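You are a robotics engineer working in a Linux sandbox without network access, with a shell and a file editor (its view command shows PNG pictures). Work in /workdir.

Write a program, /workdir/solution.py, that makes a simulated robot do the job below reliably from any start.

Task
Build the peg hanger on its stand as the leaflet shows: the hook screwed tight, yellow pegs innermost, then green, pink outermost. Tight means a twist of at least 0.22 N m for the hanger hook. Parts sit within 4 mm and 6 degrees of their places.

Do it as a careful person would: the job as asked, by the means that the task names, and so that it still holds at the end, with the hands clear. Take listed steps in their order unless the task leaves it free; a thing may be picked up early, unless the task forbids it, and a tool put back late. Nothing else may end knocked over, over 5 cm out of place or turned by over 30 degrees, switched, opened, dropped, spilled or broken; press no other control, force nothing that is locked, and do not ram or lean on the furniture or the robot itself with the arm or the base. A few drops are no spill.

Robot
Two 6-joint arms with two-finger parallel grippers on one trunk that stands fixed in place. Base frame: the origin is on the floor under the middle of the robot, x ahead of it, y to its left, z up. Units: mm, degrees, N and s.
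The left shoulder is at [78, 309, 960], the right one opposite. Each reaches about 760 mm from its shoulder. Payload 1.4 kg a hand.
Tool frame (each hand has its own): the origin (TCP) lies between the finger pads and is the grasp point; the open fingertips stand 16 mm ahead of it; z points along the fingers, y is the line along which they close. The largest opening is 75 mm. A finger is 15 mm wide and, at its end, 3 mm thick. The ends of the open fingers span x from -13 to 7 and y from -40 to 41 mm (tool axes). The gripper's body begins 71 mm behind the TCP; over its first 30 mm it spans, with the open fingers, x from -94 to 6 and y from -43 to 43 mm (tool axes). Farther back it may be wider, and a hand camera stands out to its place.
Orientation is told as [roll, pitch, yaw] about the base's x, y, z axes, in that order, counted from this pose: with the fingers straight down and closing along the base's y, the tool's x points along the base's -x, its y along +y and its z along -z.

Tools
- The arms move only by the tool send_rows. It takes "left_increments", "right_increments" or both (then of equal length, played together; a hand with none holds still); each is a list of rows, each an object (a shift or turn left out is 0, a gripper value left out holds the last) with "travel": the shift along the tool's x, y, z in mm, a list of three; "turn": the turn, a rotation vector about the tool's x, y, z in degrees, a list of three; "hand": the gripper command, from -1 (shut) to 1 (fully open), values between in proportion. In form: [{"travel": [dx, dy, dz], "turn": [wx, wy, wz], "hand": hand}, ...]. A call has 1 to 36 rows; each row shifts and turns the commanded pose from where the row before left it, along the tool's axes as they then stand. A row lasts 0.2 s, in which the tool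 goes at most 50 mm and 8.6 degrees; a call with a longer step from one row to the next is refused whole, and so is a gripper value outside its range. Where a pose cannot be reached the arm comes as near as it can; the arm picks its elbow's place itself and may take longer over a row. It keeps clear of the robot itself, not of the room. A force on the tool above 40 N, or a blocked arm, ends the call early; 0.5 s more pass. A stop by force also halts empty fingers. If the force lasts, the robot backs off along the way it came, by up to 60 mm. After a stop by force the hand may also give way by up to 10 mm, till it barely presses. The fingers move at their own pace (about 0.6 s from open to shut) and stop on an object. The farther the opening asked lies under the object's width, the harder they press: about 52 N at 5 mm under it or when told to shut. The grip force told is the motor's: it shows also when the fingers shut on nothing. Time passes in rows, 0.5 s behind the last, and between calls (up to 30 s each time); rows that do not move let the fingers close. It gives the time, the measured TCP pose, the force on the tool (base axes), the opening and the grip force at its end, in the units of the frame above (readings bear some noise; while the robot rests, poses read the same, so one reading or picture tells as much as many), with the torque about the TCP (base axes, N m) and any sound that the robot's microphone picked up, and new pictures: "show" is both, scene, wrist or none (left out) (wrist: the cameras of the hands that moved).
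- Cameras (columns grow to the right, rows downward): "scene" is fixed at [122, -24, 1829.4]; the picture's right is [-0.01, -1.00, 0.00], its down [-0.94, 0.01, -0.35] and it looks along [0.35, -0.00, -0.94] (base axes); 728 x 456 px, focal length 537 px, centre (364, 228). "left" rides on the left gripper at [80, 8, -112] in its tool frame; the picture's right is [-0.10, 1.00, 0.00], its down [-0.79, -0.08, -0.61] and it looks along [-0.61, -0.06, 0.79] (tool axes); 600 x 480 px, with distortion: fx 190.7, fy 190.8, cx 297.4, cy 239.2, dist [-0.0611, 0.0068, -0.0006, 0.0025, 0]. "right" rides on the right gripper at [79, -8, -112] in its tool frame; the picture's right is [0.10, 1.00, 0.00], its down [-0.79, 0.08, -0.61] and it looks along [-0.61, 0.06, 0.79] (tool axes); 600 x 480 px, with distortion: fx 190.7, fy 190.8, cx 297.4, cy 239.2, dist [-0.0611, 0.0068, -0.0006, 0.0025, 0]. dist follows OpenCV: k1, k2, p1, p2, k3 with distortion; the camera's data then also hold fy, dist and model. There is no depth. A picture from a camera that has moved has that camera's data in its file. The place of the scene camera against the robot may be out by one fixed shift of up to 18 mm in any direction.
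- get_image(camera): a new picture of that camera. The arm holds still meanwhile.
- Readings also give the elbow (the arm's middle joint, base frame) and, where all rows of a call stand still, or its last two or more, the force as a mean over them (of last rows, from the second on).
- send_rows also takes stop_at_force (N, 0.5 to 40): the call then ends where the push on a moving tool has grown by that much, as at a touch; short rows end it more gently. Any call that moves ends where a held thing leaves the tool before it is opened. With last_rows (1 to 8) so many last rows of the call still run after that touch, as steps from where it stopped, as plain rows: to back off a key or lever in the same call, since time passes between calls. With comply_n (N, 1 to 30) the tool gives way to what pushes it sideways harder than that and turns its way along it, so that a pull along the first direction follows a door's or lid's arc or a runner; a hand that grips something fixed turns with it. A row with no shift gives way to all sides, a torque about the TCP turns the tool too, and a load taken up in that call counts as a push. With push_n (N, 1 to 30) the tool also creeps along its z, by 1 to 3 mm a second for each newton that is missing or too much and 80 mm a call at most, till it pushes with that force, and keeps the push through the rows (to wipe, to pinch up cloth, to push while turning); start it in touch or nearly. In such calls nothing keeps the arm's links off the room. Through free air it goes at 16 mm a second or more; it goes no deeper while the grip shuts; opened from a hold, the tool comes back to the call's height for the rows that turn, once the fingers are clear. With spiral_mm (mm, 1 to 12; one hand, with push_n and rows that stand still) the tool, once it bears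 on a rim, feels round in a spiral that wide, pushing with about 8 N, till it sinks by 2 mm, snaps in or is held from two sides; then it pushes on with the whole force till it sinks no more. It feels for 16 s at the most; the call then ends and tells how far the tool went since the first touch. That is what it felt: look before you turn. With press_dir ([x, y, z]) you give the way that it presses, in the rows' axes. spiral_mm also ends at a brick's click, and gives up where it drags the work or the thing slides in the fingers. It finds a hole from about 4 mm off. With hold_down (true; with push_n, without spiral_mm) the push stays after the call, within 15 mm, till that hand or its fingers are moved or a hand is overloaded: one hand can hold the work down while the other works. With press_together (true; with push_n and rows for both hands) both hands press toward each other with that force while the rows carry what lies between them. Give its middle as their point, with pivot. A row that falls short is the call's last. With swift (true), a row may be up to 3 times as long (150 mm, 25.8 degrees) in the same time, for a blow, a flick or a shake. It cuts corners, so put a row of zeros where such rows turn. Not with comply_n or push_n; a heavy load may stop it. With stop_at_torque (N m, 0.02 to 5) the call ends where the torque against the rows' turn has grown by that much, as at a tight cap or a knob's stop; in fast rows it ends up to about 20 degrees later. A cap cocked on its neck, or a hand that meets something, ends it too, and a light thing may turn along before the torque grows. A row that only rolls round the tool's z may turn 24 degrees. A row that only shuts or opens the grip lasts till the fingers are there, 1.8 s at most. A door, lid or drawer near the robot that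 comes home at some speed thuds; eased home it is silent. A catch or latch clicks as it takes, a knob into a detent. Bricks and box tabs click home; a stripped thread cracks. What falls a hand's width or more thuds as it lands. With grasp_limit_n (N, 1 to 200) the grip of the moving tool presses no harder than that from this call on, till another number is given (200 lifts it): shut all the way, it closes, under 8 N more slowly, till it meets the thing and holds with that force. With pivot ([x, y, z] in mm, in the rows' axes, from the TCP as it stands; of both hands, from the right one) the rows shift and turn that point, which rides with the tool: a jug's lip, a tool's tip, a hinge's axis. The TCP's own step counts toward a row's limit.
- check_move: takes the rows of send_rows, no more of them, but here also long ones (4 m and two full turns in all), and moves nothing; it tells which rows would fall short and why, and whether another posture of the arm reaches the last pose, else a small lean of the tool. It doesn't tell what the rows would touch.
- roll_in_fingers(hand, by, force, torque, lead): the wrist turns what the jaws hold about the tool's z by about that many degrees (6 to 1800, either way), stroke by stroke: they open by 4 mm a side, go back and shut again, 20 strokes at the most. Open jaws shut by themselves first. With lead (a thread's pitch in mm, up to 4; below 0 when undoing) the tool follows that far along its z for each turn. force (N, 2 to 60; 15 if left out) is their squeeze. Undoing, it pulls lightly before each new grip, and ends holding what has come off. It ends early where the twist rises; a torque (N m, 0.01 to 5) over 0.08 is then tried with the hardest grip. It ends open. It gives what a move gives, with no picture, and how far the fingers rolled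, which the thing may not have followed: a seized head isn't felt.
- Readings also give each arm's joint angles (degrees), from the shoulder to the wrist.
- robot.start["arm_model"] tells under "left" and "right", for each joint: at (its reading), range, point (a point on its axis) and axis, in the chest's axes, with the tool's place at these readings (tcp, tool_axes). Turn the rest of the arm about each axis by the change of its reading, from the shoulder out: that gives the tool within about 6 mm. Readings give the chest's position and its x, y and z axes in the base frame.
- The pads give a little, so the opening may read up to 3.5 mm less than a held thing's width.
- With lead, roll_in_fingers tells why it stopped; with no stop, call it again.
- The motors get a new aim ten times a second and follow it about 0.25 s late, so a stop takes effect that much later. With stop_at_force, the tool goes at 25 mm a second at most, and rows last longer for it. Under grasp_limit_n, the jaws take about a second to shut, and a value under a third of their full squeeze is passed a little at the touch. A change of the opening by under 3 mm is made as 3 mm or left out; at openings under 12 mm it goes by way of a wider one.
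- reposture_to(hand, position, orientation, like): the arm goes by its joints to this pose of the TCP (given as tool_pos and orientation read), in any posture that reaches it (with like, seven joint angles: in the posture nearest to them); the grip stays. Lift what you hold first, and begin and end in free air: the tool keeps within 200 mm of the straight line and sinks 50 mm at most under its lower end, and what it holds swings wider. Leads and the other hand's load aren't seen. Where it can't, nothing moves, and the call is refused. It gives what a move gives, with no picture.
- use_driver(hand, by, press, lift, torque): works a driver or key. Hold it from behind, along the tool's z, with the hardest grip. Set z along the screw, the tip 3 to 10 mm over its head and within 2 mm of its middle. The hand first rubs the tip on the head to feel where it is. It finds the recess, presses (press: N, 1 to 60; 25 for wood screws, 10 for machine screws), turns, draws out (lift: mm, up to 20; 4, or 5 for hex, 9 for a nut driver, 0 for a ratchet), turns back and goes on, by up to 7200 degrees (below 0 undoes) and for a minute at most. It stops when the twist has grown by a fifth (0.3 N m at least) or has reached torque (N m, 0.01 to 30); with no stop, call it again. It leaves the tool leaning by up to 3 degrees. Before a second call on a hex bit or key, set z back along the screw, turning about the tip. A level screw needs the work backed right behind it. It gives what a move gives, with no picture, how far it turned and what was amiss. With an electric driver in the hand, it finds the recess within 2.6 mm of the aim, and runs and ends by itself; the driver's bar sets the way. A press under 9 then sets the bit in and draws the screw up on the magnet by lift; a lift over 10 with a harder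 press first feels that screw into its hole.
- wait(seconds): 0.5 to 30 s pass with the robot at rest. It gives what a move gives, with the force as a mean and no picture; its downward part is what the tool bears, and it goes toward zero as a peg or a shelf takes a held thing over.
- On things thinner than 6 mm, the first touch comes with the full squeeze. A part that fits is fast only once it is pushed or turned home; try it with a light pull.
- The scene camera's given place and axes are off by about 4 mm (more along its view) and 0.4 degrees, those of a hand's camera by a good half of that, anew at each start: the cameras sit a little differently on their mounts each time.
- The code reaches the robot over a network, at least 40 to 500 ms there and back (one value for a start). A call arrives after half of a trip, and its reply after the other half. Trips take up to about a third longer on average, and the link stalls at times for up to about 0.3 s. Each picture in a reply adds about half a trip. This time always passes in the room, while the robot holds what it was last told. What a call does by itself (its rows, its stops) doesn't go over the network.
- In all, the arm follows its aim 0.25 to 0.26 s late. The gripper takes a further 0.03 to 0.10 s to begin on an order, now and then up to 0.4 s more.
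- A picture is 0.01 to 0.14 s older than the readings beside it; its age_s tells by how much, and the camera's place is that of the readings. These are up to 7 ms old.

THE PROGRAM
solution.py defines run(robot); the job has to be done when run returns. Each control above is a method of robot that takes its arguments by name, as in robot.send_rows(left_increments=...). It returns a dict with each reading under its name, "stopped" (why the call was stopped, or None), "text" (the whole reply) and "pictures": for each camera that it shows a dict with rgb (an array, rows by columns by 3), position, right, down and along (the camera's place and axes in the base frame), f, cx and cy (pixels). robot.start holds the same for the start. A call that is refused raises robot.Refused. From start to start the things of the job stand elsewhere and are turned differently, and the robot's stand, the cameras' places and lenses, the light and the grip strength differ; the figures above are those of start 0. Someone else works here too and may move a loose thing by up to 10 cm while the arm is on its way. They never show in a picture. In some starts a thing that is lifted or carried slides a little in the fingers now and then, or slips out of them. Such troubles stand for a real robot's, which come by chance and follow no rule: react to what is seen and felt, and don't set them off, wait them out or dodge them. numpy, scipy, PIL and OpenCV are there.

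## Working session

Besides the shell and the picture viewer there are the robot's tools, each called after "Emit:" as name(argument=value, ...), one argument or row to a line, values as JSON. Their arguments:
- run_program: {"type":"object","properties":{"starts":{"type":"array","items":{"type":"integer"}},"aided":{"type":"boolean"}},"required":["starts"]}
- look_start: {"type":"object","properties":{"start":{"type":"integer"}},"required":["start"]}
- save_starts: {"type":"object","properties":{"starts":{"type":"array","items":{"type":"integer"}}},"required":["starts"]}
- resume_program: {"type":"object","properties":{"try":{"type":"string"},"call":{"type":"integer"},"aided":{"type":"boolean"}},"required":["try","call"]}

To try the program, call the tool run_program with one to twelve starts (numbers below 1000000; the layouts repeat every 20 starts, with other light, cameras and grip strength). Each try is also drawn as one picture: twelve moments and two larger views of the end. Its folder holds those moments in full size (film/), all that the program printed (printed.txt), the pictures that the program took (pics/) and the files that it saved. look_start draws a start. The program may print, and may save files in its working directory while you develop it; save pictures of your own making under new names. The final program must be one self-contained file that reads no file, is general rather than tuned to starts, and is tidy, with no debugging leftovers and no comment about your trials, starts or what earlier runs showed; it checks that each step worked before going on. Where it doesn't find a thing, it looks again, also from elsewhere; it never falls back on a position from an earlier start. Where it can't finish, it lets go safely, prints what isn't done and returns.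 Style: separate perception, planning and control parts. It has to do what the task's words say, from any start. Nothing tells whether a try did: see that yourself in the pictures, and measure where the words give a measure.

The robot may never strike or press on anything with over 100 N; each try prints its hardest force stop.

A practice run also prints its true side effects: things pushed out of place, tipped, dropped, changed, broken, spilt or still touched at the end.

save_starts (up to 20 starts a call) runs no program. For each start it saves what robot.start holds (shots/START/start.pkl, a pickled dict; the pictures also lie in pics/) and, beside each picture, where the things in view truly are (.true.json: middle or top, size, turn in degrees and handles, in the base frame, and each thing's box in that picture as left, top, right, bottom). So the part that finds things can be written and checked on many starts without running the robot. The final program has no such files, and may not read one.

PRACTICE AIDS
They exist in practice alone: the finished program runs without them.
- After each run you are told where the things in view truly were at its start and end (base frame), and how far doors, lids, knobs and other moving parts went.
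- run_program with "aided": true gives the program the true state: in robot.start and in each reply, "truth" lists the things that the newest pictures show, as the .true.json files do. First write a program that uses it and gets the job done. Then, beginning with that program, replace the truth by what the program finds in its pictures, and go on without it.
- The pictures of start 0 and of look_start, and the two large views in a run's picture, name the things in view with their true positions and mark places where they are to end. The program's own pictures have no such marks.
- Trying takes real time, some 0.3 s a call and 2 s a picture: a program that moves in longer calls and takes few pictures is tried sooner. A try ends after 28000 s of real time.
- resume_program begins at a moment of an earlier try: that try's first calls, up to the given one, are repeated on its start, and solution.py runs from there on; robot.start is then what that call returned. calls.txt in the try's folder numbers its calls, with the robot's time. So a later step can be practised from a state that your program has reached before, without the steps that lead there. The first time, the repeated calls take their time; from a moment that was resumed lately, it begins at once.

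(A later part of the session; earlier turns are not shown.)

View /workdir/v/a.png

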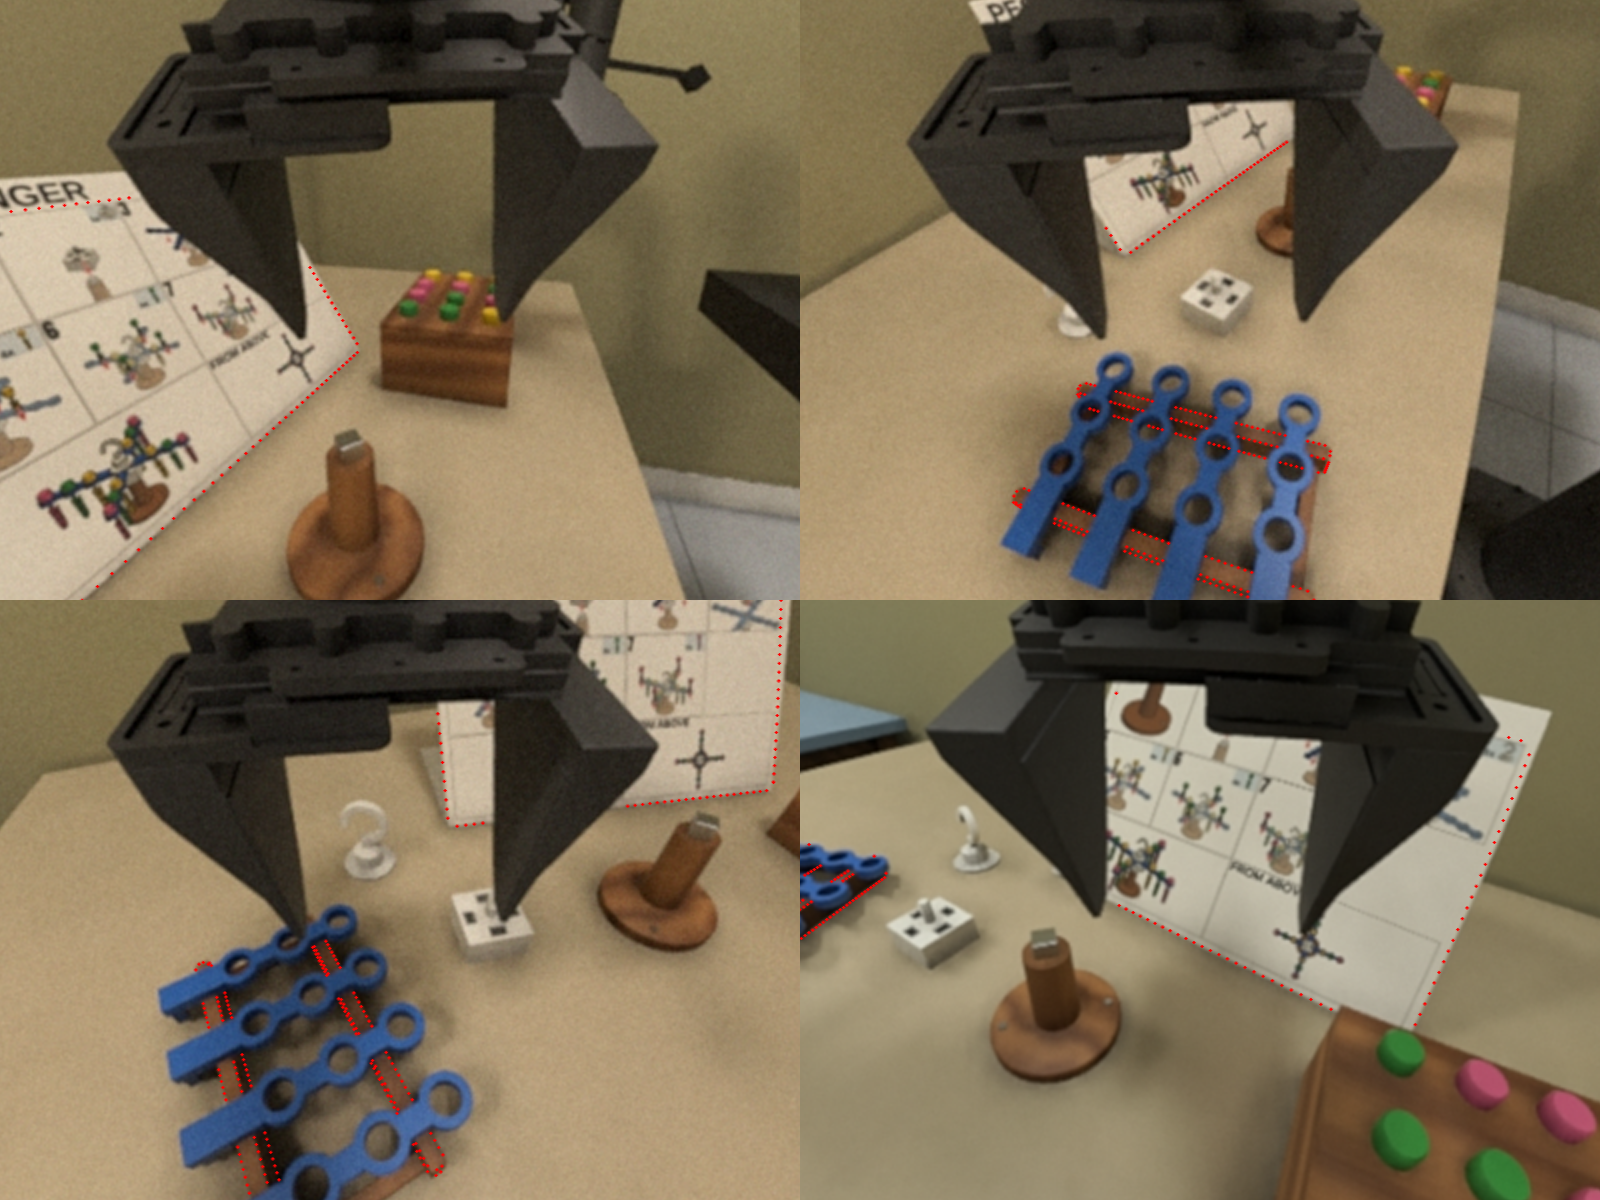

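```bash
cd /workdir; ls; ls dev runs; wc -l dev/*.py; cat dev/kin.py dev/rob.py; cat solution.py
```

```text
dev
pics
runs
shots
solution.py
start0
v
dev:
__pycache__
ba.py
ba0.pkl
ba1.pkl
ba2.pkl
ba3.pkl
chk.py
kin.py
models.py
mont.py
reach.py
rob.py
t1.py
t10.py
t11.py
t12.py
t2.py
t3.py
t4.py
t5.py
t6.py
t7.py
t8.py
t9.py
vis.py
zoom.py

runs:
002_start9
003_start0
004_start0
005_start20
006_start20
007_start20
   46 dev/ba.py
   12 dev/chk.py
   42 dev/kin.py
   30 dev/models.py
   15 dev/mont.py
   10 dev/reach.py
   34 dev/rob.py
    6 dev/t1.py
   22 dev/t10.py
    9 dev/t11.py
   27 dev/t12.py
   23 dev/t2.py
   12 dev/t3.py
   11 dev/t4.py
   13 dev/t5.py
   19 dev/t6.py
   35 dev/t7.py
   35 dev/t8.py
   16 dev/t9.py
  163 dev/vis.py
   13 dev/zoom.py
  593 total
import numpy as np
from scipy.spatial.transform import Rotation as Rot
R0=np.diag([-1.,1.,-1.])
def rv(v): return Rot.from_rotvec(np.radians(v)).as_matrix()
def logr(R): return np.degrees(Rot.from_matrix(R).as_rotvec())
def rpy2R(o): return Rot.from_euler('xyz',o,degrees=True).as_matrix()@R0
def R2rpy(R): return Rot.from_matrix(R@R0).as_euler('xyz',degrees=True)
def T(R,p):
    M=np.eye(4);M[:3,:3]=R;M[:3,3]=p;return M
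def inv(M): return T(M[:3,:3].T,-M[:3,:3].T@M[:3,3])
def tilted(az,tilt,roll=0):
    return rv([0,0,az])@rv([0,-tilt,0])@R0@rv([0,0,roll])
def rod(a,t):
    K=np.array([[0,-a[2],a[1]],[a[2],0,-a[0]],[-a[1],a[0],0]])
    return np.eye(3)+np.sin(t)*K+(1-np.cos(t))*K@K
class Arm:
    def __init__(s,start,side):
        m=start['arm_model'][side]; I=[0,1,3,4,5,6]; s.I=I
        c=np.array(start['chest position'])
        s.at=np.array(m['at'])[I]; s.rng=np.array(m['range'])[I]
        s.pt=np.array(m['point'])[I]+c; ax=np.array(m['axis'])[I]; s.ax=ax/np.linalg.norm(ax,axis=1)[:,None]
        u,_,vt=np.linalg.svd(np.array(m['tool_axes']).T)
        s.T0=T(u@vt,np.array(m['tcp'])+c)
    def chain(s,q):
        M=np.eye(4);P=[];A=[]
        for i in range(6):
            P.append(M[:3,:3]@s.pt[i]+M[:3,3]);A.append(M[:3,:3]@s.ax[i])
            R=rod(s.ax[i],np.radians(q[i]-s.at[i]));M=M@T(R,s.pt[i]-R@s.pt[i])
        return M@s.T0,np.array(P),np.array(A)
    def fk(s,q): return s.chain(q)[0]
    def ik(s,G,q=None,margin=0,n=60):
        q=np.array(s.at if q is None else q,float)
        for _ in range(n):
            M,P,A=s.chain(q)
            e=np.r_[G[:3,3]-M[:3,3],200*np.radians(logr(G[:3,:3]@M[:3,:3].T))]
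            if np.linalg.norm(e)<.02:break
            J=np.vstack([np.cross(A,M[:3,3]-P).T,200*A.T])
            d=np.degrees(np.linalg.solve(J.T@J+25*np.eye(6),J.T@e))
            d*=min(1,20/np.abs(d).max())
            lo=s.rng[:,0]+margin;lo[2]=max(lo[2],16+margin)
            q=np.clip(q+d,lo,s.rng[:,1]-margin)
        return q,np.linalg.norm(e)
import pickle,os,time
from kin import *
class Bot:
    def __init__(s,robot):
        s.r=robot;s.last=robot.start;s.log=[dict(robot.start)]
        st=robot.start if 'arm_model' in robot.start else pickle.load(open('/workdir/shots/0/start.pkl','rb'))
        s.arm={k:Arm(st,k) for k in('left','right')}
        s.cmd={k:s.pose(k) for k in s.arm}
    def pose(s,k): return T(rpy2R(s.last[k+'_orientation']),s.last[k+'_tool_pos'])
    def q(s,k): return np.array(s.last[k+'_joint angles'])[[0,1,3,4,5,6]]
    def rec(s,r,tag=None):
        s.last={**s.last,**r};d=dict(s.last);d['pictures']=r.get('pictures');d['tag']=tag;d['cmd']={k:v.copy() for k,v in s.cmd.items()};s.log.append(d);return r
    def rows(s,A,G,step=40,turn=8):
        n=max(1,int(np.ceil(max(np.linalg.norm(G[:3,3]-A[:3,3])/step,np.linalg.norm(logr(A[:3,:3].T@G[:3,:3]))/turn))))
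        w=logr(A[:3,:3].T@G[:3,:3]);out=[];P=A
        for i in range(1,n+1):
            N=T(A[:3,:3]@rv(w*i/n),A[:3,3]+(G[:3,3]-A[:3,3])*i/n);D=inv(P)@N
            out.append(dict(travel=D[:3,3].tolist(),turn=logr(D[:3,:3]).tolist()));P=N
        return out
    def go(s,k,G,step=40,turn=8,hand=None,tag=None,base='cmd',**kw):
        A=s.cmd[k] if base=='cmd' else s.pose(k)
        rows=s.rows(A,G,step,turn)
        if hand is not None:
            for r in rows:r['hand']=hand
        s.cmd[k]=G.copy()
        while rows:
            r=s.rec(s.r.send_rows(**{k+'_increments':rows[:36]},**kw),tag);rows=rows[36:]
            if r['stopped']:break
        s.show(k,tag);return r
    def show(s,k,tag=''):
        P=s.pose(k);G=s.cmd[k]
        print(tag,k,'t',s.last['time'],'pos',P[:3,3].round(1),'err',(P[:3,3]-G[:3,3]).round(1),logr(P[:3,:3]@G[:3,:3].T).round(1),'F',s.last[k+'_ft_force'],'Tq',s.last[k+'_torque'],'w',s.last[k+'_gripper_width'],s.last[k+'_grasp_force'],'q',s.q(k),s.last['stopped'])
    def pic(s,c,tag=None): return s.rec(s.r.get_image(camera=c),tag)
    def save(s,n='log.pkl'): pickle.dump(s.log,open(n,'wb'))
import sys,os
sys.path.insert(0,'/workdir/dev')
from rob import *
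import rob
rob.Bot.show=lambda *a:None
np.set_printoptions(suppress=True,linewidth=200,precision=2)
DB=np.array([.25,.9,.45,.5,.55,.38])
def run(robot):
    b=Bot(robot);rng=np.random.default_rng(1)
    def path(k,Q):
        rows=[]
        for q in Q:
            G=b.arm[k].fk(q);D=inv(b.cmd[k])@G;rows.append(dict(travel=D[:3,3].tolist(),turn=logr(D[:3,:3]).tolist()));b.cmd[k]=G
        r=b.rec(robot.send_rows(**{k+'_increments':rows},swift=bool(max(np.linalg.norm(x['travel']) for x in rows)>49 or max(np.linalg.norm(x['turn']) for x in rows)>8.5)))
        if r['stopped']:print(r['stopped'])
    for k,p,az,tl in(('left',[545,0,930],-35,35),):
        G=T(tilted(az,tl),p);A=b.arm[k]
        b.go(k,G)
        b.rec(robot.reposture_to(hand=k,position=list(map(float,p)),orientation=R2rpy(G[:3,:3]).tolist()))
        alt=lambda a0,a1,n,rep=1:list(np.repeat(np.linspace(a0,a1,n)*(-1.)**np.arange(n),rep))+[0]
        s1=np.ones(6);s2=np.array([1,1,-1,-1,-1,1])
        for name,W,sg in(('a',alt(1.5,.6,10),s1),('aa-',alt(1.5,.6,10),s2),('a-',alt(2,.8,10),s2),('b-',alt(3,1,16),s2),('c',alt(1.6,.6,10,2),s1),('c-',alt(1.6,.6,10,2),s2),('d',alt(1.5,.6,30),s1),('d-',alt(2,.8,30),s2)):
            E=[];Eq=[];t0=b.last['time']
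            for i in range(12):
                H=G.copy();H[:3,3]+=rng.normal(size=3)*3;H[:3,:3]=H[:3,:3]@rv(rng.normal(size=3));q,_=A.ik(H)
                path(k,[q+DB*sg*w for w in W]);E.append((b.pose(k)-H)[:3,3]@rv([0,0,az]));Eq.append(b.q(k)-q)
            print(name,'mean',np.mean(E,0),'sd',np.std(E,0),'q sd',np.std(Eq,0),np.mean(Eq,0),round((b.last['time']-t0)/12,1))
```

```bash
cd /workdir; cat dev/vis.py dev/models.py; cat dev/t7.py
```

```text
import cv2
from kin import *
def xf(M,P): return P@M[:3,:3].T+M[:3,3]
def shift(x=0,y=0,z=0,yaw=0): return T(rv([0,0,yaw]),[x,y,z])
def rect(x0,x1,y0,y1): return np.array([[x0,y0],[x1,y0],[x1,y1],[x0,y1]],float)
def ngon(r,n,a0=0):
    a=np.radians(a0)+np.arange(n)*2*np.pi/n;return r*np.c_[np.cos(a),np.sin(a)]
class Prism:
    def __init__(s,shape,z0,z1,at=np.eye(4),holes=(),edges='tbs',n=None):
        s.z0,s.z1,s.at,s.holes,s.edges,s.n=z0,z1,at,holes,edges,n
        s.to=inv(at);s.r=None
        if np.isscalar(shape): s.r=shape
        else:
            s.v=np.asarray(shape,float);e=np.roll(s.v,-1,0)-s.v;s.len=np.linalg.norm(e,axis=1);s.e=e/s.len[:,None]
            s.nr=np.c_[s.e[:,1],-s.e[:,0]];s.off=(s.nr*s.v).sum(1)
    def depth(s,P):
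        Q=xf(s.to,P)
        side=s.r-np.hypot(Q[:,0],Q[:,1]) if s.r else (s.off-Q[:,:2]@s.nr.T).min(1)
        return side,np.minimum(Q[:,2]-s.z0,s.z1-Q[:,2])
    def span(s,o,D,grow=0):
        o=xf(s.to,o);D=D@s.to[:3,:3].T
        dz=np.where(np.abs(D[:,2])<1e-9,1e-9,D[:,2])
        a=(s.z0-grow-o[2])/dz;b=(s.z1+grow-o[2])/dz;t0=np.minimum(a,b);t1=np.maximum(a,b)
        if s.r:
            A=D[:,0]**2+D[:,1]**2+1e-12;B=D[:,:2]@o[:2];disc=B*B-A*(o[:2]@o[:2]-(s.r+grow)**2)
            q=np.sqrt(np.maximum(disc,0));return np.maximum(t0,(-B-q)/A),np.where(disc>0,np.minimum(t1,(-B+q)/A),-1e9)
        den=D[:,:2]@s.nr.T;den=np.where(np.abs(den)<1e-9,1e-9,den);t=(s.off+grow-s.nr@o[:2])/den
        return np.maximum(t0,np.where(den<0,t,-1e9).max(1)),np.minimum(t1,np.where(den>0,t,1e9).min(1))
    def blocks(s,o,D,grow):
        t0,t1=s.span(o,D,grow);t0=np.maximum(t0,0);t1=np.minimum(t1,1);hit=t1>t0
        if s.holes and hit.any():
            for h in s.holes:
                a,b=h.span(o,D,-grow+.05);hit&=~((a<=t0)&(b>=t1))
        return hit
    def rims(s,step,ref):
        P=[];Tn=[]
        if s.r:
            n=max(12,int(2*np.pi*ref.r/step));a=(np.arange(n)+.5)*2*np.pi/n
            xy=s.r*np.c_[np.cos(a),np.sin(a)];t=np.c_[-np.sin(a),np.cos(a)]
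        else:
            xy=[];t=[]
            for v,e,l,l0 in zip(s.v,s.e,s.len,ref.len):
                n=max(1,int(l0/step));xy.append(v+np.outer((np.arange(n)+1)/(n+1)*l,e));t.append(np.tile(e,(n,1)))
            xy=np.vstack(xy);t=np.vstack(t)
        for c,z in(('t',s.z1),('b',s.z0)):
            if c in s.edges:P.append(np.c_[xy,np.full(len(xy),z)]);Tn.append(np.c_[t,np.zeros(len(xy))])
        if not P:return np.zeros((0,3)),np.zeros((0,3))
        return xf(s.at,np.vstack(P)),np.vstack(Tn)@s.at[:3,:3].T
    def sides(s,eye,step,ref):
        if 's' not in s.edges and 'o' not in s.edges:return np.zeros((0,3)),np.zeros((0,3))
        o=xf(s.to,eye)
        if s.r:
            d=np.hypot(o[0],o[1]);a=np.arctan2(o[1],o[0])+np.array([-1,1])*np.arccos(min(1,s.r/d));xy=s.r*np.c_[np.cos(a),np.sin(a)]
        else: xy=s.v
        n=max(1,int((ref.z1-ref.z0)/step));z=s.z0+(np.arange(n)+1)/(n+1)*(s.z1-s.z0)
        P=np.c_[np.repeat(xy,n,0),np.tile(z,len(xy))]
        return xf(s.at,P),np.tile(s.at[:3,2],(len(P),1))
class Shape:
    def __init__(s,prisms,step=2.5,ref=None):
        s.prisms=prisms;s.step=step;s.ref=ref or s
        s.all=[(p,i,p) for i,p in enumerate(prisms)]+[(h,i,p) for i,p in enumerate(prisms) for h in p.holes]
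        R=[p.rims(step,r[0]) for (p,_,_),r in zip(s.all,s.ref.all)]
        s.P=np.vstack([r[0] for r in R]);s.Tn=np.vstack([r[1] for r in R]);s.own=np.concatenate([[i]*len(r[0]) for i,r in enumerate(R)]).astype(int)
        s.keep=s.exposed(s.P,s.own) if ref is None else ref.keep
    def exposed(s,P,own):
        ok=np.ones(len(P),bool)
        for j,(p,_,parent) in enumerate(s.all):
            a,b=p.depth(P)
            if p is parent:
                inside=(a>.3)&(b>-.01)
                for h in p.holes: c,d=h.depth(P);inside&=~((c>-.1)&(d>-.1))
                flush=np.array([abs(q.z1-p.z1)<.01 and np.allclose(q.at[:3,2],p.at[:3,2]) for q,_,_ in s.all])[own]
                ok&=~(inside&((b>.01)|flush)&(own!=j))
            else: ok&=~((a>.1)&(b>-.01)&(own!=j))
        return ok
    def edges(s,eye):
        R=[p.sides(eye,s.step,r[0]) for (p,_,_),r in zip(s.all,s.ref.all)]
        own=np.concatenate([[i]*len(r[0]) for i,r in enumerate(R)]).astype(int)
        return np.vstack([s.P[s.keep]]+[r[0] for r in R]),np.vstack([s.Tn[s.keep]]+[r[1] for r in R]),np.r_[s.own[s.keep],own]
    def blocks(s,eye,P,grow=-.15):
        D=P-eye;hit=np.zeros(len(P),bool)
        for p in s.prisms:hit|=p.blocks(eye,D,grow)
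        return hit
class Cam:
    def __init__(s,p):
        u,_,vt=np.linalg.svd(np.array([p['right'],p['down'],p['along']]).T)
        s.read=T(u@vt,p['position']);s.pose=s.read.copy()
        s.f=np.array([p['f'],p.get('fy',p['f'])]);s.c=np.array([p['cx'],p['cy']]);s.k=np.array(p.get('dist',np.zeros(5)),float)
        s.rgb=p['rgb'];s.img=p['rgb'].astype(np.float32);s.h,s.w=s.rgb.shape[:2]
    def pix(s,Q):
        z=np.maximum(Q[...,2],1);x=np.clip(Q[...,0]/z,-2.2,2.2);y=np.clip(Q[...,1]/z,-2.2,2.2);r=x*x+y*y;k1,k2,p1,p2,k3=s.k
        g=1+r*(k1+r*(k2+r*k3))
        return np.stack([x*g+2*p1*x*y+p2*(r+2*x*x),y*g+p1*(r+2*y*y)+2*p2*x*y],-1)*s.f+s.c+PIXOFF
    def project(s,P): return s.pix(xf(inv(s.pose),np.asarray(P,float)))
    def rays(s,uv):
        K=np.array([[s.f[0],0,s.c[0]+PIXOFF],[0,s.f[1],s.c[1]+PIXOFF],[0,0,1]])
        n=cv2.undistortPointsIter(np.asarray(uv,float).reshape(-1,1,2),K,s.k,None,None,(3,30,1e-8)).reshape(-1,2)
        return np.c_[n,np.ones(len(n))]@s.pose[:3,:3].T
    def on_plane(s,uv,z):
        D=s.rays(uv);return s.pose[:3,3]+D*((z-s.pose[2,3])/D[:,2])[:,None]
    def sample(s,uv,img=None):
        uv=uv.astype(np.float32);return cv2.remap(s.img if img is None else img,uv[...,0],uv[...,1],cv2.INTER_CUBIC,borderMode=cv2.BORDER_REPLICATE)
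PIXOFF=-.5
def visible(cam,objs,which,mask=None):
    """edge points of objs[which]; objs: name->(shape,pose)"""
    sh,M=objs[which];eye=cam.pose[:3,3]
    P,Tn,own=sh.edges(xf(inv(M),eye));W=xf(M,P);Q=xf(inv(cam.pose),W);uv=cam.pix(Q)
    ok=(Q[:,2]>20)&(uv>6).all(1)&(uv[:,0]<cam.w-7)&(uv[:,1]<cam.h-7)&(np.hypot(Q[:,0],Q[:,1])<2.1*Q[:,2])
    if mask is not None:
        i=np.flatnonzero(ok);ok[i]=~mask[uv[i,1].round().astype(int),uv[i,0].round().astype(int)]
    for k,(o,N) in objs.items():
        i=np.flatnonzero(ok)
        if len(i)==0:break
        Ni=inv(N);ok[i]=~o.blocks(xf(Ni,eye),xf(Ni,W[i]),-.15 if k==which else -.15)
    t=cam.project(W+.1*Tn@M[:3,:3].T)-uv;l=np.linalg.norm(t,axis=1)
    ok&=l>.015*cam.f[0]/np.maximum(Q[:,2],1)
    i=np.flatnonzero(ok);t=t[i]/l[i,None]
    return i,P[i],uv[i],np.c_[-t[:,1],t[:,0]],own[i]
def seek(cam,uv,n,reach,floor=3.):
    """offset along n of the best edge, strength"""
    s=np.arange(-reach-1,reach+1.01,.5);t=np.c_[n[:,1],-n[:,0]]
    base=uv[:,None]+s[None,:,None]*n[:,None]
    prof=sum(cam.sample(base+k*t[:,None]) for k in(-.7,0,.7))/3
    g=np.linalg.norm(prof[:,2:]-prof[:,:-2],axis=2)/np.sqrt(3);s=s[1:-1]
    peak=(g[:,1:-1]>=g[:,:-2])&(g[:,1:-1]>g[:,2:])&(g[:,1:-1]>floor)
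    sc=np.where(peak,np.sqrt(g[:,1:-1])*np.exp(-.5*(s[1:-1]/(.6*reach))**2),0);j=sc.argmax(1)+1;r=np.arange(len(uv))
    a,b,c=g[r,j-1],g[r,j],g[r,j+1]
    return s[j]+.25*(a-c)/np.minimum(a-2*b+c,-1e-6),np.where(sc.max(1)>0,b,0)
def draw(cam,objs,mask=None,sc=3,crop=None,names=None):
    im=cv2.resize(cam.rgb,None,fx=sc,fy=sc,interpolation=cv2.INTER_CUBIC)
    for k in names or objs:
        for p in visible(cam,objs,k,mask)[2]:
            cv2.circle(im,tuple(np.round(((p+.5)*sc-.5)*16).astype(int)),16,(255,0,0),-1,cv2.LINE_AA,4)
    if cam.w==600: im=im[::-1,::-1]
    if crop: im=im[crop[1]*sc:crop[3]*sc,crop[0]*sc:crop[2]*sc]
    return np.ascontiguousarray(im)
def tile(ims,cols,out):
    from PIL import Image
    h=max(i.shape[0] for i in ims);w=max(i.shape[1] for i in ims);W=np.zeros((h*((len(ims)+cols-1)//cols),w*cols,3),np.uint8)
    for i,m in enumerate(ims):W[i//cols*h:i//cols*h+m.shape[0],i%cols*w:i%cols*w+m.shape[1]]=m
    Image.fromarray(W).save(out)
def chamfer_maps(cam):
    if hasattr(cam,'ch'):return cam.ch
    g=cv2.GaussianBlur(cam.img,(0,0),.9);gx=cv2.Sobel(g,cv2.CV_32F,1,0);gy=cv2.Sobel(g,cv2.CV_32F,0,1)
    k=(gx*gx+gy*gy).argmax(2)[...,None];gx=np.take_along_axis(gx,k,2)[...,0];gy=np.take_along_axis(gy,k,2)[...,0]
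    e=cv2.Canny(gx.astype(np.int16),gy.astype(np.int16),22,40,L2gradient=True)>0;a=np.arctan2(gy,gx)
    cam.ch=np.stack([cv2.distanceTransform((~(e&(np.abs(np.sin(a-i*np.pi/8))<.36))).astype(np.uint8),cv2.DIST_L2,3) for i in range(8)]);return cam.ch
def chamfer(cam,Q,n,cap):
    uv=cam.pix(Q);u=np.clip(uv[...,0]+.5,0,cam.w-1).astype(int);v=np.clip(uv[...,1]+.5,0,cam.h-1).astype(int)
    b=np.round(np.arctan2(n[:,1],n[:,0])*8/np.pi).astype(int)%8
    return np.minimum(chamfer_maps(cam)[b,v,u],cap).mean(-1)
def expm(x): return T(Rot.from_rotvec(x[3:]).as_matrix(),x[:3])
def logm(M): return np.r_[M[:3,3],Rot.from_matrix(M[:3,:3]).as_rotvec()]
def coarse_cam(cam,objs,mask,sp=5,sr=3,seed=0):
    rng=np.random.default_rng(seed);W=[];N=[]
    for k in objs:
        _,P,uv,n,_=visible(cam,objs,k,mask);W.append(xf(objs[k][1],P));N.append(n)
    W=np.vstack(W);N=np.vstack(N);d=np.linalg.norm(W-cam.pose[:3,3],axis=1);p=1/d;i=rng.choice(len(W),min(len(W),250),False,p/p.sum());Q=xf(inv(cam.pose),W[i]);N=N[i]
    sig=np.r_[[sp]*3,[np.radians(sr)]*3];Z=rng.normal(size=(3000,6))*[.5,.5,.5,1,1,1]
    for it,(cap,s) in enumerate(((8,.35),(6,.25),(5,.15),(4,.1),(3,.06),(3,.03),(2.5,0))):
        X=Z*sig;R=Rot.from_rotvec(X[:,3:]).as_matrix();c=chamfer(cam,(Q[None]-X[:,None,:3])@R,N,cap)/cap+.003*(Z**2).sum(1)
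        o=np.argsort(c)[:20];best=Z[o[0]];Z=np.vstack([Z[o],np.repeat(Z[o],30,0)+s*rng.normal(size=(600,6))*[1.5,1.5,1.5,.6,.6,.6]])
    cam.pose=cam.pose@expm(best*sig);return c[o[0]]
from vis import *
D0=dict(base_r=50,base_h=10,post_r=17,post_h=88,ten_w=16,ten_h=100,
 hub_w=52,hub_h=26,stud_r=5,stud_h=51,sock_r=16,sock_a=9.5,sock_b=13.5,
 arm_t=8,bar_w=18,ring_R=15,ring_r=10,ring0=-16,ring1=22,ring2=60,neck=12,tong_x0=-72,tong_x1=-64,tong_w=12,tong_z=-30,arm_x0=-75,
 peg_r=12,peg_h=12,rack_x=150,rack_y=190,rack_z=91,rack_t=8,rack_leg=8,
 fl_r=25,fl_h=4,boss_r=14,boss_h=20,hook_R=23,hook_r=16,hook_z=56,hook_t=6)
def shapes(d,ref=None):
    g=type('d',(),d);S={}
    S['stand']=[Prism(g.base_r,0,g.base_h),Prism(g.post_r,g.base_h,g.post_h),Prism(rect(-g.ten_w/2,g.ten_w/2,-g.ten_w/2,g.ten_w/2),g.post_h,g.ten_h)]
    h=g.hub_w/2
    S['hub']=[Prism(rect(-h,h,-h,h),0,g.hub_h,holes=[Prism(rect(g.sock_r-g.sock_a/2,g.sock_r+g.sock_a/2,-g.sock_b/2,g.sock_b/2),2,g.hub_h,shift(yaw=90*i),edges='t') for i in range(4)]),Prism(g.stud_r,g.hub_h,g.stud_h,edges='ts')]
    t=-g.arm_t;hole=lambda x:Prism(g.ring_r,t,0,shift(x),edges='tb')
    S['arm']=[Prism(g.ring_R,t,0,shift(x),holes=[hole(x)]) for x in(g.ring0,g.ring1,g.ring2)]+[Prism(rect(g.arm_x0,g.ring0-11,-g.bar_w/2,g.bar_w/2),t,0)]+[Prism(rect(a+12,b-12,-g.neck/2,g.neck/2),t,0,edges='tb') for a,b in((g.ring0,g.ring1),(g.ring1,g.ring2))]+[Prism(rect(g.tong_x0,g.tong_x1,-g.tong_w/2,g.tong_w/2),g.tong_z,t,edges='bs')]
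    S['peg']=[Prism(g.peg_r,-g.peg_h,0)]
    a,b=g.rack_x/2,g.rack_y/2
    S['rack']=[Prism(rect(-a,a,-b,b),g.rack_z-g.rack_t,g.rack_z,edges='t'),Prism(rect(-a,a,-b,-b+g.rack_leg),0,g.rack_z-g.rack_t,edges='bs'),Prism(rect(-a,a,b-g.rack_leg,b),0,g.rack_z-g.rack_t,edges='bs')]
    up=T(rv([90,0,0]),[0,0,g.hook_z]);w=g.hook_t/2
    S['hook']=[Prism(g.fl_r,0,g.fl_h),Prism(g.boss_r,g.fl_h,g.boss_h),Prism(g.hook_R,-w,w,up,holes=[Prism(g.hook_r,-w,w,up,edges='tb'),Prism([[0,0],[-40,-8],[-40,-40],[0,-40]],-w,w,up,edges='')],edges='tb')]
    return {k:Shape(v,5 if k=='rack' else 2.5,ref and ref[k]) for k,v in S.items()}
def hand_mask(rgb):
    g=cv2.GaussianBlur(rgb.astype(np.float32),(0,0),1);m=((g.max(2)-g.min(2))<22)&(g.max(2)<110)
    m=cv2.morphologyEx(m.astype(np.uint8),cv2.MORPH_OPEN,np.ones((3,3)));n,l=cv2.connectedComponents(m)
    return cv2.dilate((l==l[440,300]).astype(np.uint8),np.ones((9,9)))>0
def scene0(S,x):
    O={'stand':(S['stand'],shift(x['sx'],x['sy'],740,x['syaw'])),'hub':(S['hub'],shift(x['hx'],x['hy'],740,x['hyaw'])),'hook':(S['hook'],shift(x['kx'],x['ky'],740,x['kyaw'])),'rack':(S['rack'],shift(510,-300,740))}
    for i in range(4):O[f'arm{i}']=(S['arm'],shift(x['ax'],x['ay'],776,x['ayaw'])@shift(0,50*(i-1.5)))
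    for i,a in enumerate((460,510,560)):
        for j,b in enumerate((-231,-277,-323,-369)):O[f'peg{i}{j}']=(S['peg'],shift(a,b,843))
    return O
X0=dict(sx=525,sy=0,syaw=45,hx=551,hy=158,hyaw=-94,kx=665,ky=245,kyaw=120,ax=486,ay=315.25,ayaw=-74)
import sys,pickle;sys.path.insert(0,'dev')
from ba import *
D,X,R=pickle.load(open('dev/ba2.pkl','rb'))
st=pickle.load(open('runs/005_start20/log.pkl','rb'))[0]
for k in('left','right'):
    A=Arm(st,k);rows=[]
    for kk,n,d,rd,ps,info,f in R:
        if kk!=k or f<.72:continue
        P=T(rpy2R(d[k+'_orientation']),d[k+'_tool_pos']);q=np.array(d[k+'_joint angles'])[A.I];M,Pt,Ax=A.chain(q)
        qc,_=A.ik(d['cmd'][k],q)
        y=logm(inv(rd)@ps);Rc=rd[:3,:3];pc=rd[:3,3]
        tw=lambda a,p:np.r_[Rc.T@np.cross(a,pc-p),Rc.T@a]*np.pi/180
        tr=lambda a:np.r_[Rc.T@a,0,0,0]
        F={}
        F['off']=[tw(a,p) for a,p in zip(Ax,Pt)]
        F['cam']=[np.r_[e,0,0,0] for e in np.eye(3)]+[np.r_[0,0,0,e]*np.pi/180 for e in np.eye(3)]
        F['base']=[tr(e) for e in np.eye(3)]+[tw(e,Pt[0]) for e in np.eye(3)[:2]]
        com=[(Pt[1]+Pt[2])/2,(Pt[2]+Pt[3])/2,Pt[4],xf(M,np.array([-35,0,-90.]))];m=[1.2,1.,.5,.8]
        tau=[sum(Ax[j]@np.cross(c-Pt[j],[0,0,-9.8e-3*w]) for c,w in list(zip(com,m))[[0,0,1,2,3,3][j]:]) for j in range(6)]
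        F['sag']=[F['off'][j]*tau[j] for j in range(1,6)]
        F['len']=[tr((Pt[j+1]-Pt[j])/np.linalg.norm(Pt[j+1]-Pt[j])) for j in range(5)]+[tr(Ax[1])]
        F['gain']=[F['off'][j]*(q[j]-A.at[j])/50 for j in range(6)]
        F['play']=[F['off'][j]*np.tanh((qc-q)[j]/.15) for j in range(6)]
        F['gplay']=[F['off'][j]*np.tanh(tau[j]/.05) for j in range(3,6)]
        F['twist']=[tw((Pt[j+1]-Pt[j])/np.linalg.norm(Pt[j+1]-Pt[j]),Pt[j]) for j in range(1,3)]+[tw(np.cross(Ax[j],Ax[j+1]),Pt[j+1]) for j in(0,3,4)]+[tw(np.cross(Ax[j],(Pt[j+1]-Pt[j])/np.linalg.norm(Pt[j+1]-Pt[j])),Pt[j+1]) for j in(1,2)]
        X_=inv(rd)@P;B=np.zeros((6,6));B[:3,:3]=np.eye(3);B[:3,3:]=np.cross(np.eye(3),X_[:3,3]).T;B[3:,3:]=np.eye(3)*180/np.pi;B=np.kron(np.eye(2),Rc)@B
        rows.append((y,F,B,np.linalg.inv(np.linalg.inv(info)*.5+np.diag([.2**2]*3+[.001**2]*3))))
    for use in(['off'],['off','cam'],['off','cam','sag'],['off','cam','base'],['off','cam','base','sag'],['off','cam','base','sag','play'],['off','cam','base','sag','gplay'],['off','cam','base','sag','len'],['off','cam','base','sag','gain'],['off','cam','base','sag','twist'],list(F)):
        J=[np.array(sum((F[u] for u in use),[])).T for y,F,B,W in rows];H=sum(j.T@r[3]@j for j,r in zip(J,rows))+np.eye(J[0].shape[1])*.3
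        x=np.linalg.solve(H,sum(j.T@r[3]@r[0] for j,r in zip(J,rows)))
        res=np.array([r[2]@(r[0]-j@x) for j,r in zip(J,rows)]);chi=np.mean([(r[0]-j@x)@r[3]@(r[0]-j@x) for j,r in zip(J,rows)])
        print(k,use,'rms',res.std(0),'chi',chi.round(1))
        if len(use)>6 or use==['off','cam','base','sag','play']:
            i=0
            for u in use:print('     ',u,x[i:i+len(F[u])]);i+=len(F[u])
```

View /workdir/start0/pics/000_scene.png

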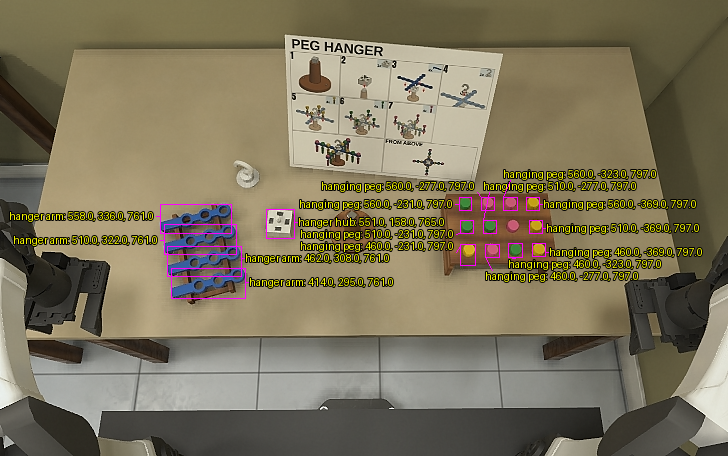

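```bash
cd /workdir; ls v | head -50; ls runs/005_start20/pics | head -20; cat dev/mont.py; python3 - <<'E'
import pickle
D,X,R=pickle.load(open('dev/ba2.pkl','rb'))
print({k:round(float(v),1) for k,v in D.items()});print({k:round(float(v),1) for k,v in X.items()})
L=pickle.load(open('runs/005_start20/log.pkl','rb'))
print(len(L));print([ (i,d.get('tag')) for i,d in enumerate(L) if d.get('pictures')][:90])
E
```

```text
a.png
b.png
m0.png
m1.png
m2.png
m3.png
000_left.json
000_left.png
000_right.json
000_right.png
000_scene.json
000_scene.png
002_left.json
002_left.png
004_right.json
004_right.png
005_left.json
005_left.png
006_right.json
006_right.png
007_left.json
007_left.png
008_right.json
008_right.png
009_left.json
009_left.png
import sys
from PIL import Image,ImageDraw
# usage: mont.py out cols scale crop(x0,y0,x1,y1|-) files...
out,cols,sc,crop=sys.argv[1],int(sys.argv[2]),float(sys.argv[3]),sys.argv[4]
ims=[]
for f in sys.argv[5:]:
    im=Image.open(f).convert('RGB')
    if crop!='-': im=im.crop(tuple(map(int,crop.split(','))))
    im=im.resize((int(im.width*sc),int(im.height*sc)),Image.BICUBIC)
    if ('left' in f or 'right' in f) and '/pics/' in f: im=im.rotate(180)
    ImageDraw.Draw(im).text((3,3),f.split('/')[-1],fill=(255,0,0));ims.append(im)
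w=max(i.width for i in ims);h=max(i.height for i in ims)
W=Image.new('RGB',(w*cols,h*((len(ims)+cols-1)//cols)))
for i,im in enumerate(ims):W.paste(im,((i%cols)*w,(i//cols)*h))
W.save(out)
{'base_r': 49.6, 'base_h': 11.2, 'post_r': 16.2, 'post_h': 85.1, 'ten_w': 15.7, 'ten_h': 98.4, 'hub_w': 52.0, 'hub_h': 27.7, 'stud_r': 4.7, 'stud_h': 51.7, 'sock_r': 17.4, 'sock_a': 8.2, 'sock_b': 12.5, 'arm_t': 9.1, 'bar_w': 19.7, 'ring_R': 14.9, 'ring_r': 9.2, 'ring0': -20.0, 'ring1': 20.1, 'ring2': 60.1, 'neck': 13.9, 'tong_x0': -74.4, 'tong_x1': -66.6, 'tong_w': 11.8, 'tong_z': -27.1, 'arm_x0': -75.0, 'peg_r': 11.1, 'peg_h': 13.3, 'rack_x': 149.8, 'rack_y': 209.3, 'rack_z': 90.0, 'rack_t': 8.0, 'rack_leg': 9.2, 'fl_r': 26.0, 'fl_h': 4.8, 'boss_r': 14.2, 'boss_h': 20.0, 'hook_R': 22.1, 'hook_r': 15.0, 'hook_z': 52.5, 'hook_t': 7.5}
{'sx': 535.1, 'sy': 0.2, 'syaw': 45.2, 'hx': 551.0, 'hy': 158.1, 'hyaw': -94.2, 'kx': 668.1, 'ky': 238.2, 'kyaw': -111.2, 'ax': 485.8, 'ay': 315.7, 'ayaw': -74.2}
94
[(0, None), (2, 'open'), (3, 'side'), (4, 'open'), (5, 'side'), (6, 'open'), (7, 'side'), (8, 'open'), (9, 'side'), (11, 'front'), (13, 'front'), (15, 'open'), (16, 'open'), (17, 'open'), (18, 'open'), (20, 'cal'), (21, 'cal'), (22, 'cal'), (23, 'cal'), (24, 'cal'), (25, 'cal'), (26, 'cal'), (27, 'cal'), (28, 'cal'), (29, 'cal'), (30, 'cal'), (31, 'cal'), (32, 'cal'), (33, 'cal'), (34, 'cal'), (35, 'cal'), (36, 'cal'), (37, 'cal'), (38, 'cal'), (39, 'cal'), (40, 'cal'), (41, 'cal'), (42, 'cal'), (43, 'cal'), (44, 'cal'), (45, 'cal'), (46, 'cal'), (47, 'cal'), (48, 'cal'), (49, 'cal'), (50, 'cal'), (51, 'cal'), (52, 'cal'), (53, 'cal'), (54, 'cal'), (55, 'cal'), (57, 'cal'), (58, 'cal'), (59, 'cal'), (60, 'cal'), (61, 'cal'), (62, 'cal'), (63, 'cal'), (64, 'cal'), (65, 'cal'), (66, 'cal'), (67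, 'cal'), (68, 'cal'), (69, 'cal'), (70, 'cal'), (71, 'cal'), (72, 'cal'), (73, 'cal'), (74, 'cal'), (75, 'cal'), (76, 'cal'), (77, 'cal'), (78, 'cal'), (79, 'cal'), (80, 'cal'), (81, 'cal'), (82, 'cal'), (83, 'cal'), (84, 'cal'), (85, 'cal'), (86, 'cal'), (87, 'cal'), (88, 'cal'), (89, 'cal'), (90, 'cal'), (91, 'cal'), (92, 'cal')]
```

```bash
cd /workdir; ls runs/005_start20/pics/*.png | wc -l; python3 dev/mont.py v/a.png 3 1 - runs/005_start20/pics/0{11,13,20,26,33,40}_left.png 2>&1 | tail -1; ls runs/005_start20/pics/*left.png | tr '\n' ' ' | sed 's#runs/005_start20/pics/##g'
```

```text
89
FileNotFoundError: [Errno 2] No such file or directory: 'runs/005_start20/pics/011_left.png'
000_left.png 002_left.png 005_left.png 007_left.png 009_left.png 024_left.png 025_left.png 026_left.png 028_left.png 029_left.png 030_left.png 031_left.png 033_left.png 034_left.png 035_left.png 036_left.png 038_left.png 039_left.png 040_left.png 042_left.png 043_left.png 044_left.png 046_left.png 047_left.png 048_left.png 049_left.png 051_left.png 052_left.png 053_left.png 054_left.png 056_left.png 057_left.png 058_left.png 059_left.png 061_left.png 062_left.png 063_left.png 065_left.png 066_left.png 067_left.png 068_left.png 
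```

```bash
cd /workdir; python3 dev/mont.py v/a.png 3 1 - runs/005_start20/pics/0{02,09,24,33,46,61}_left.png
```

```text
(no output)
```

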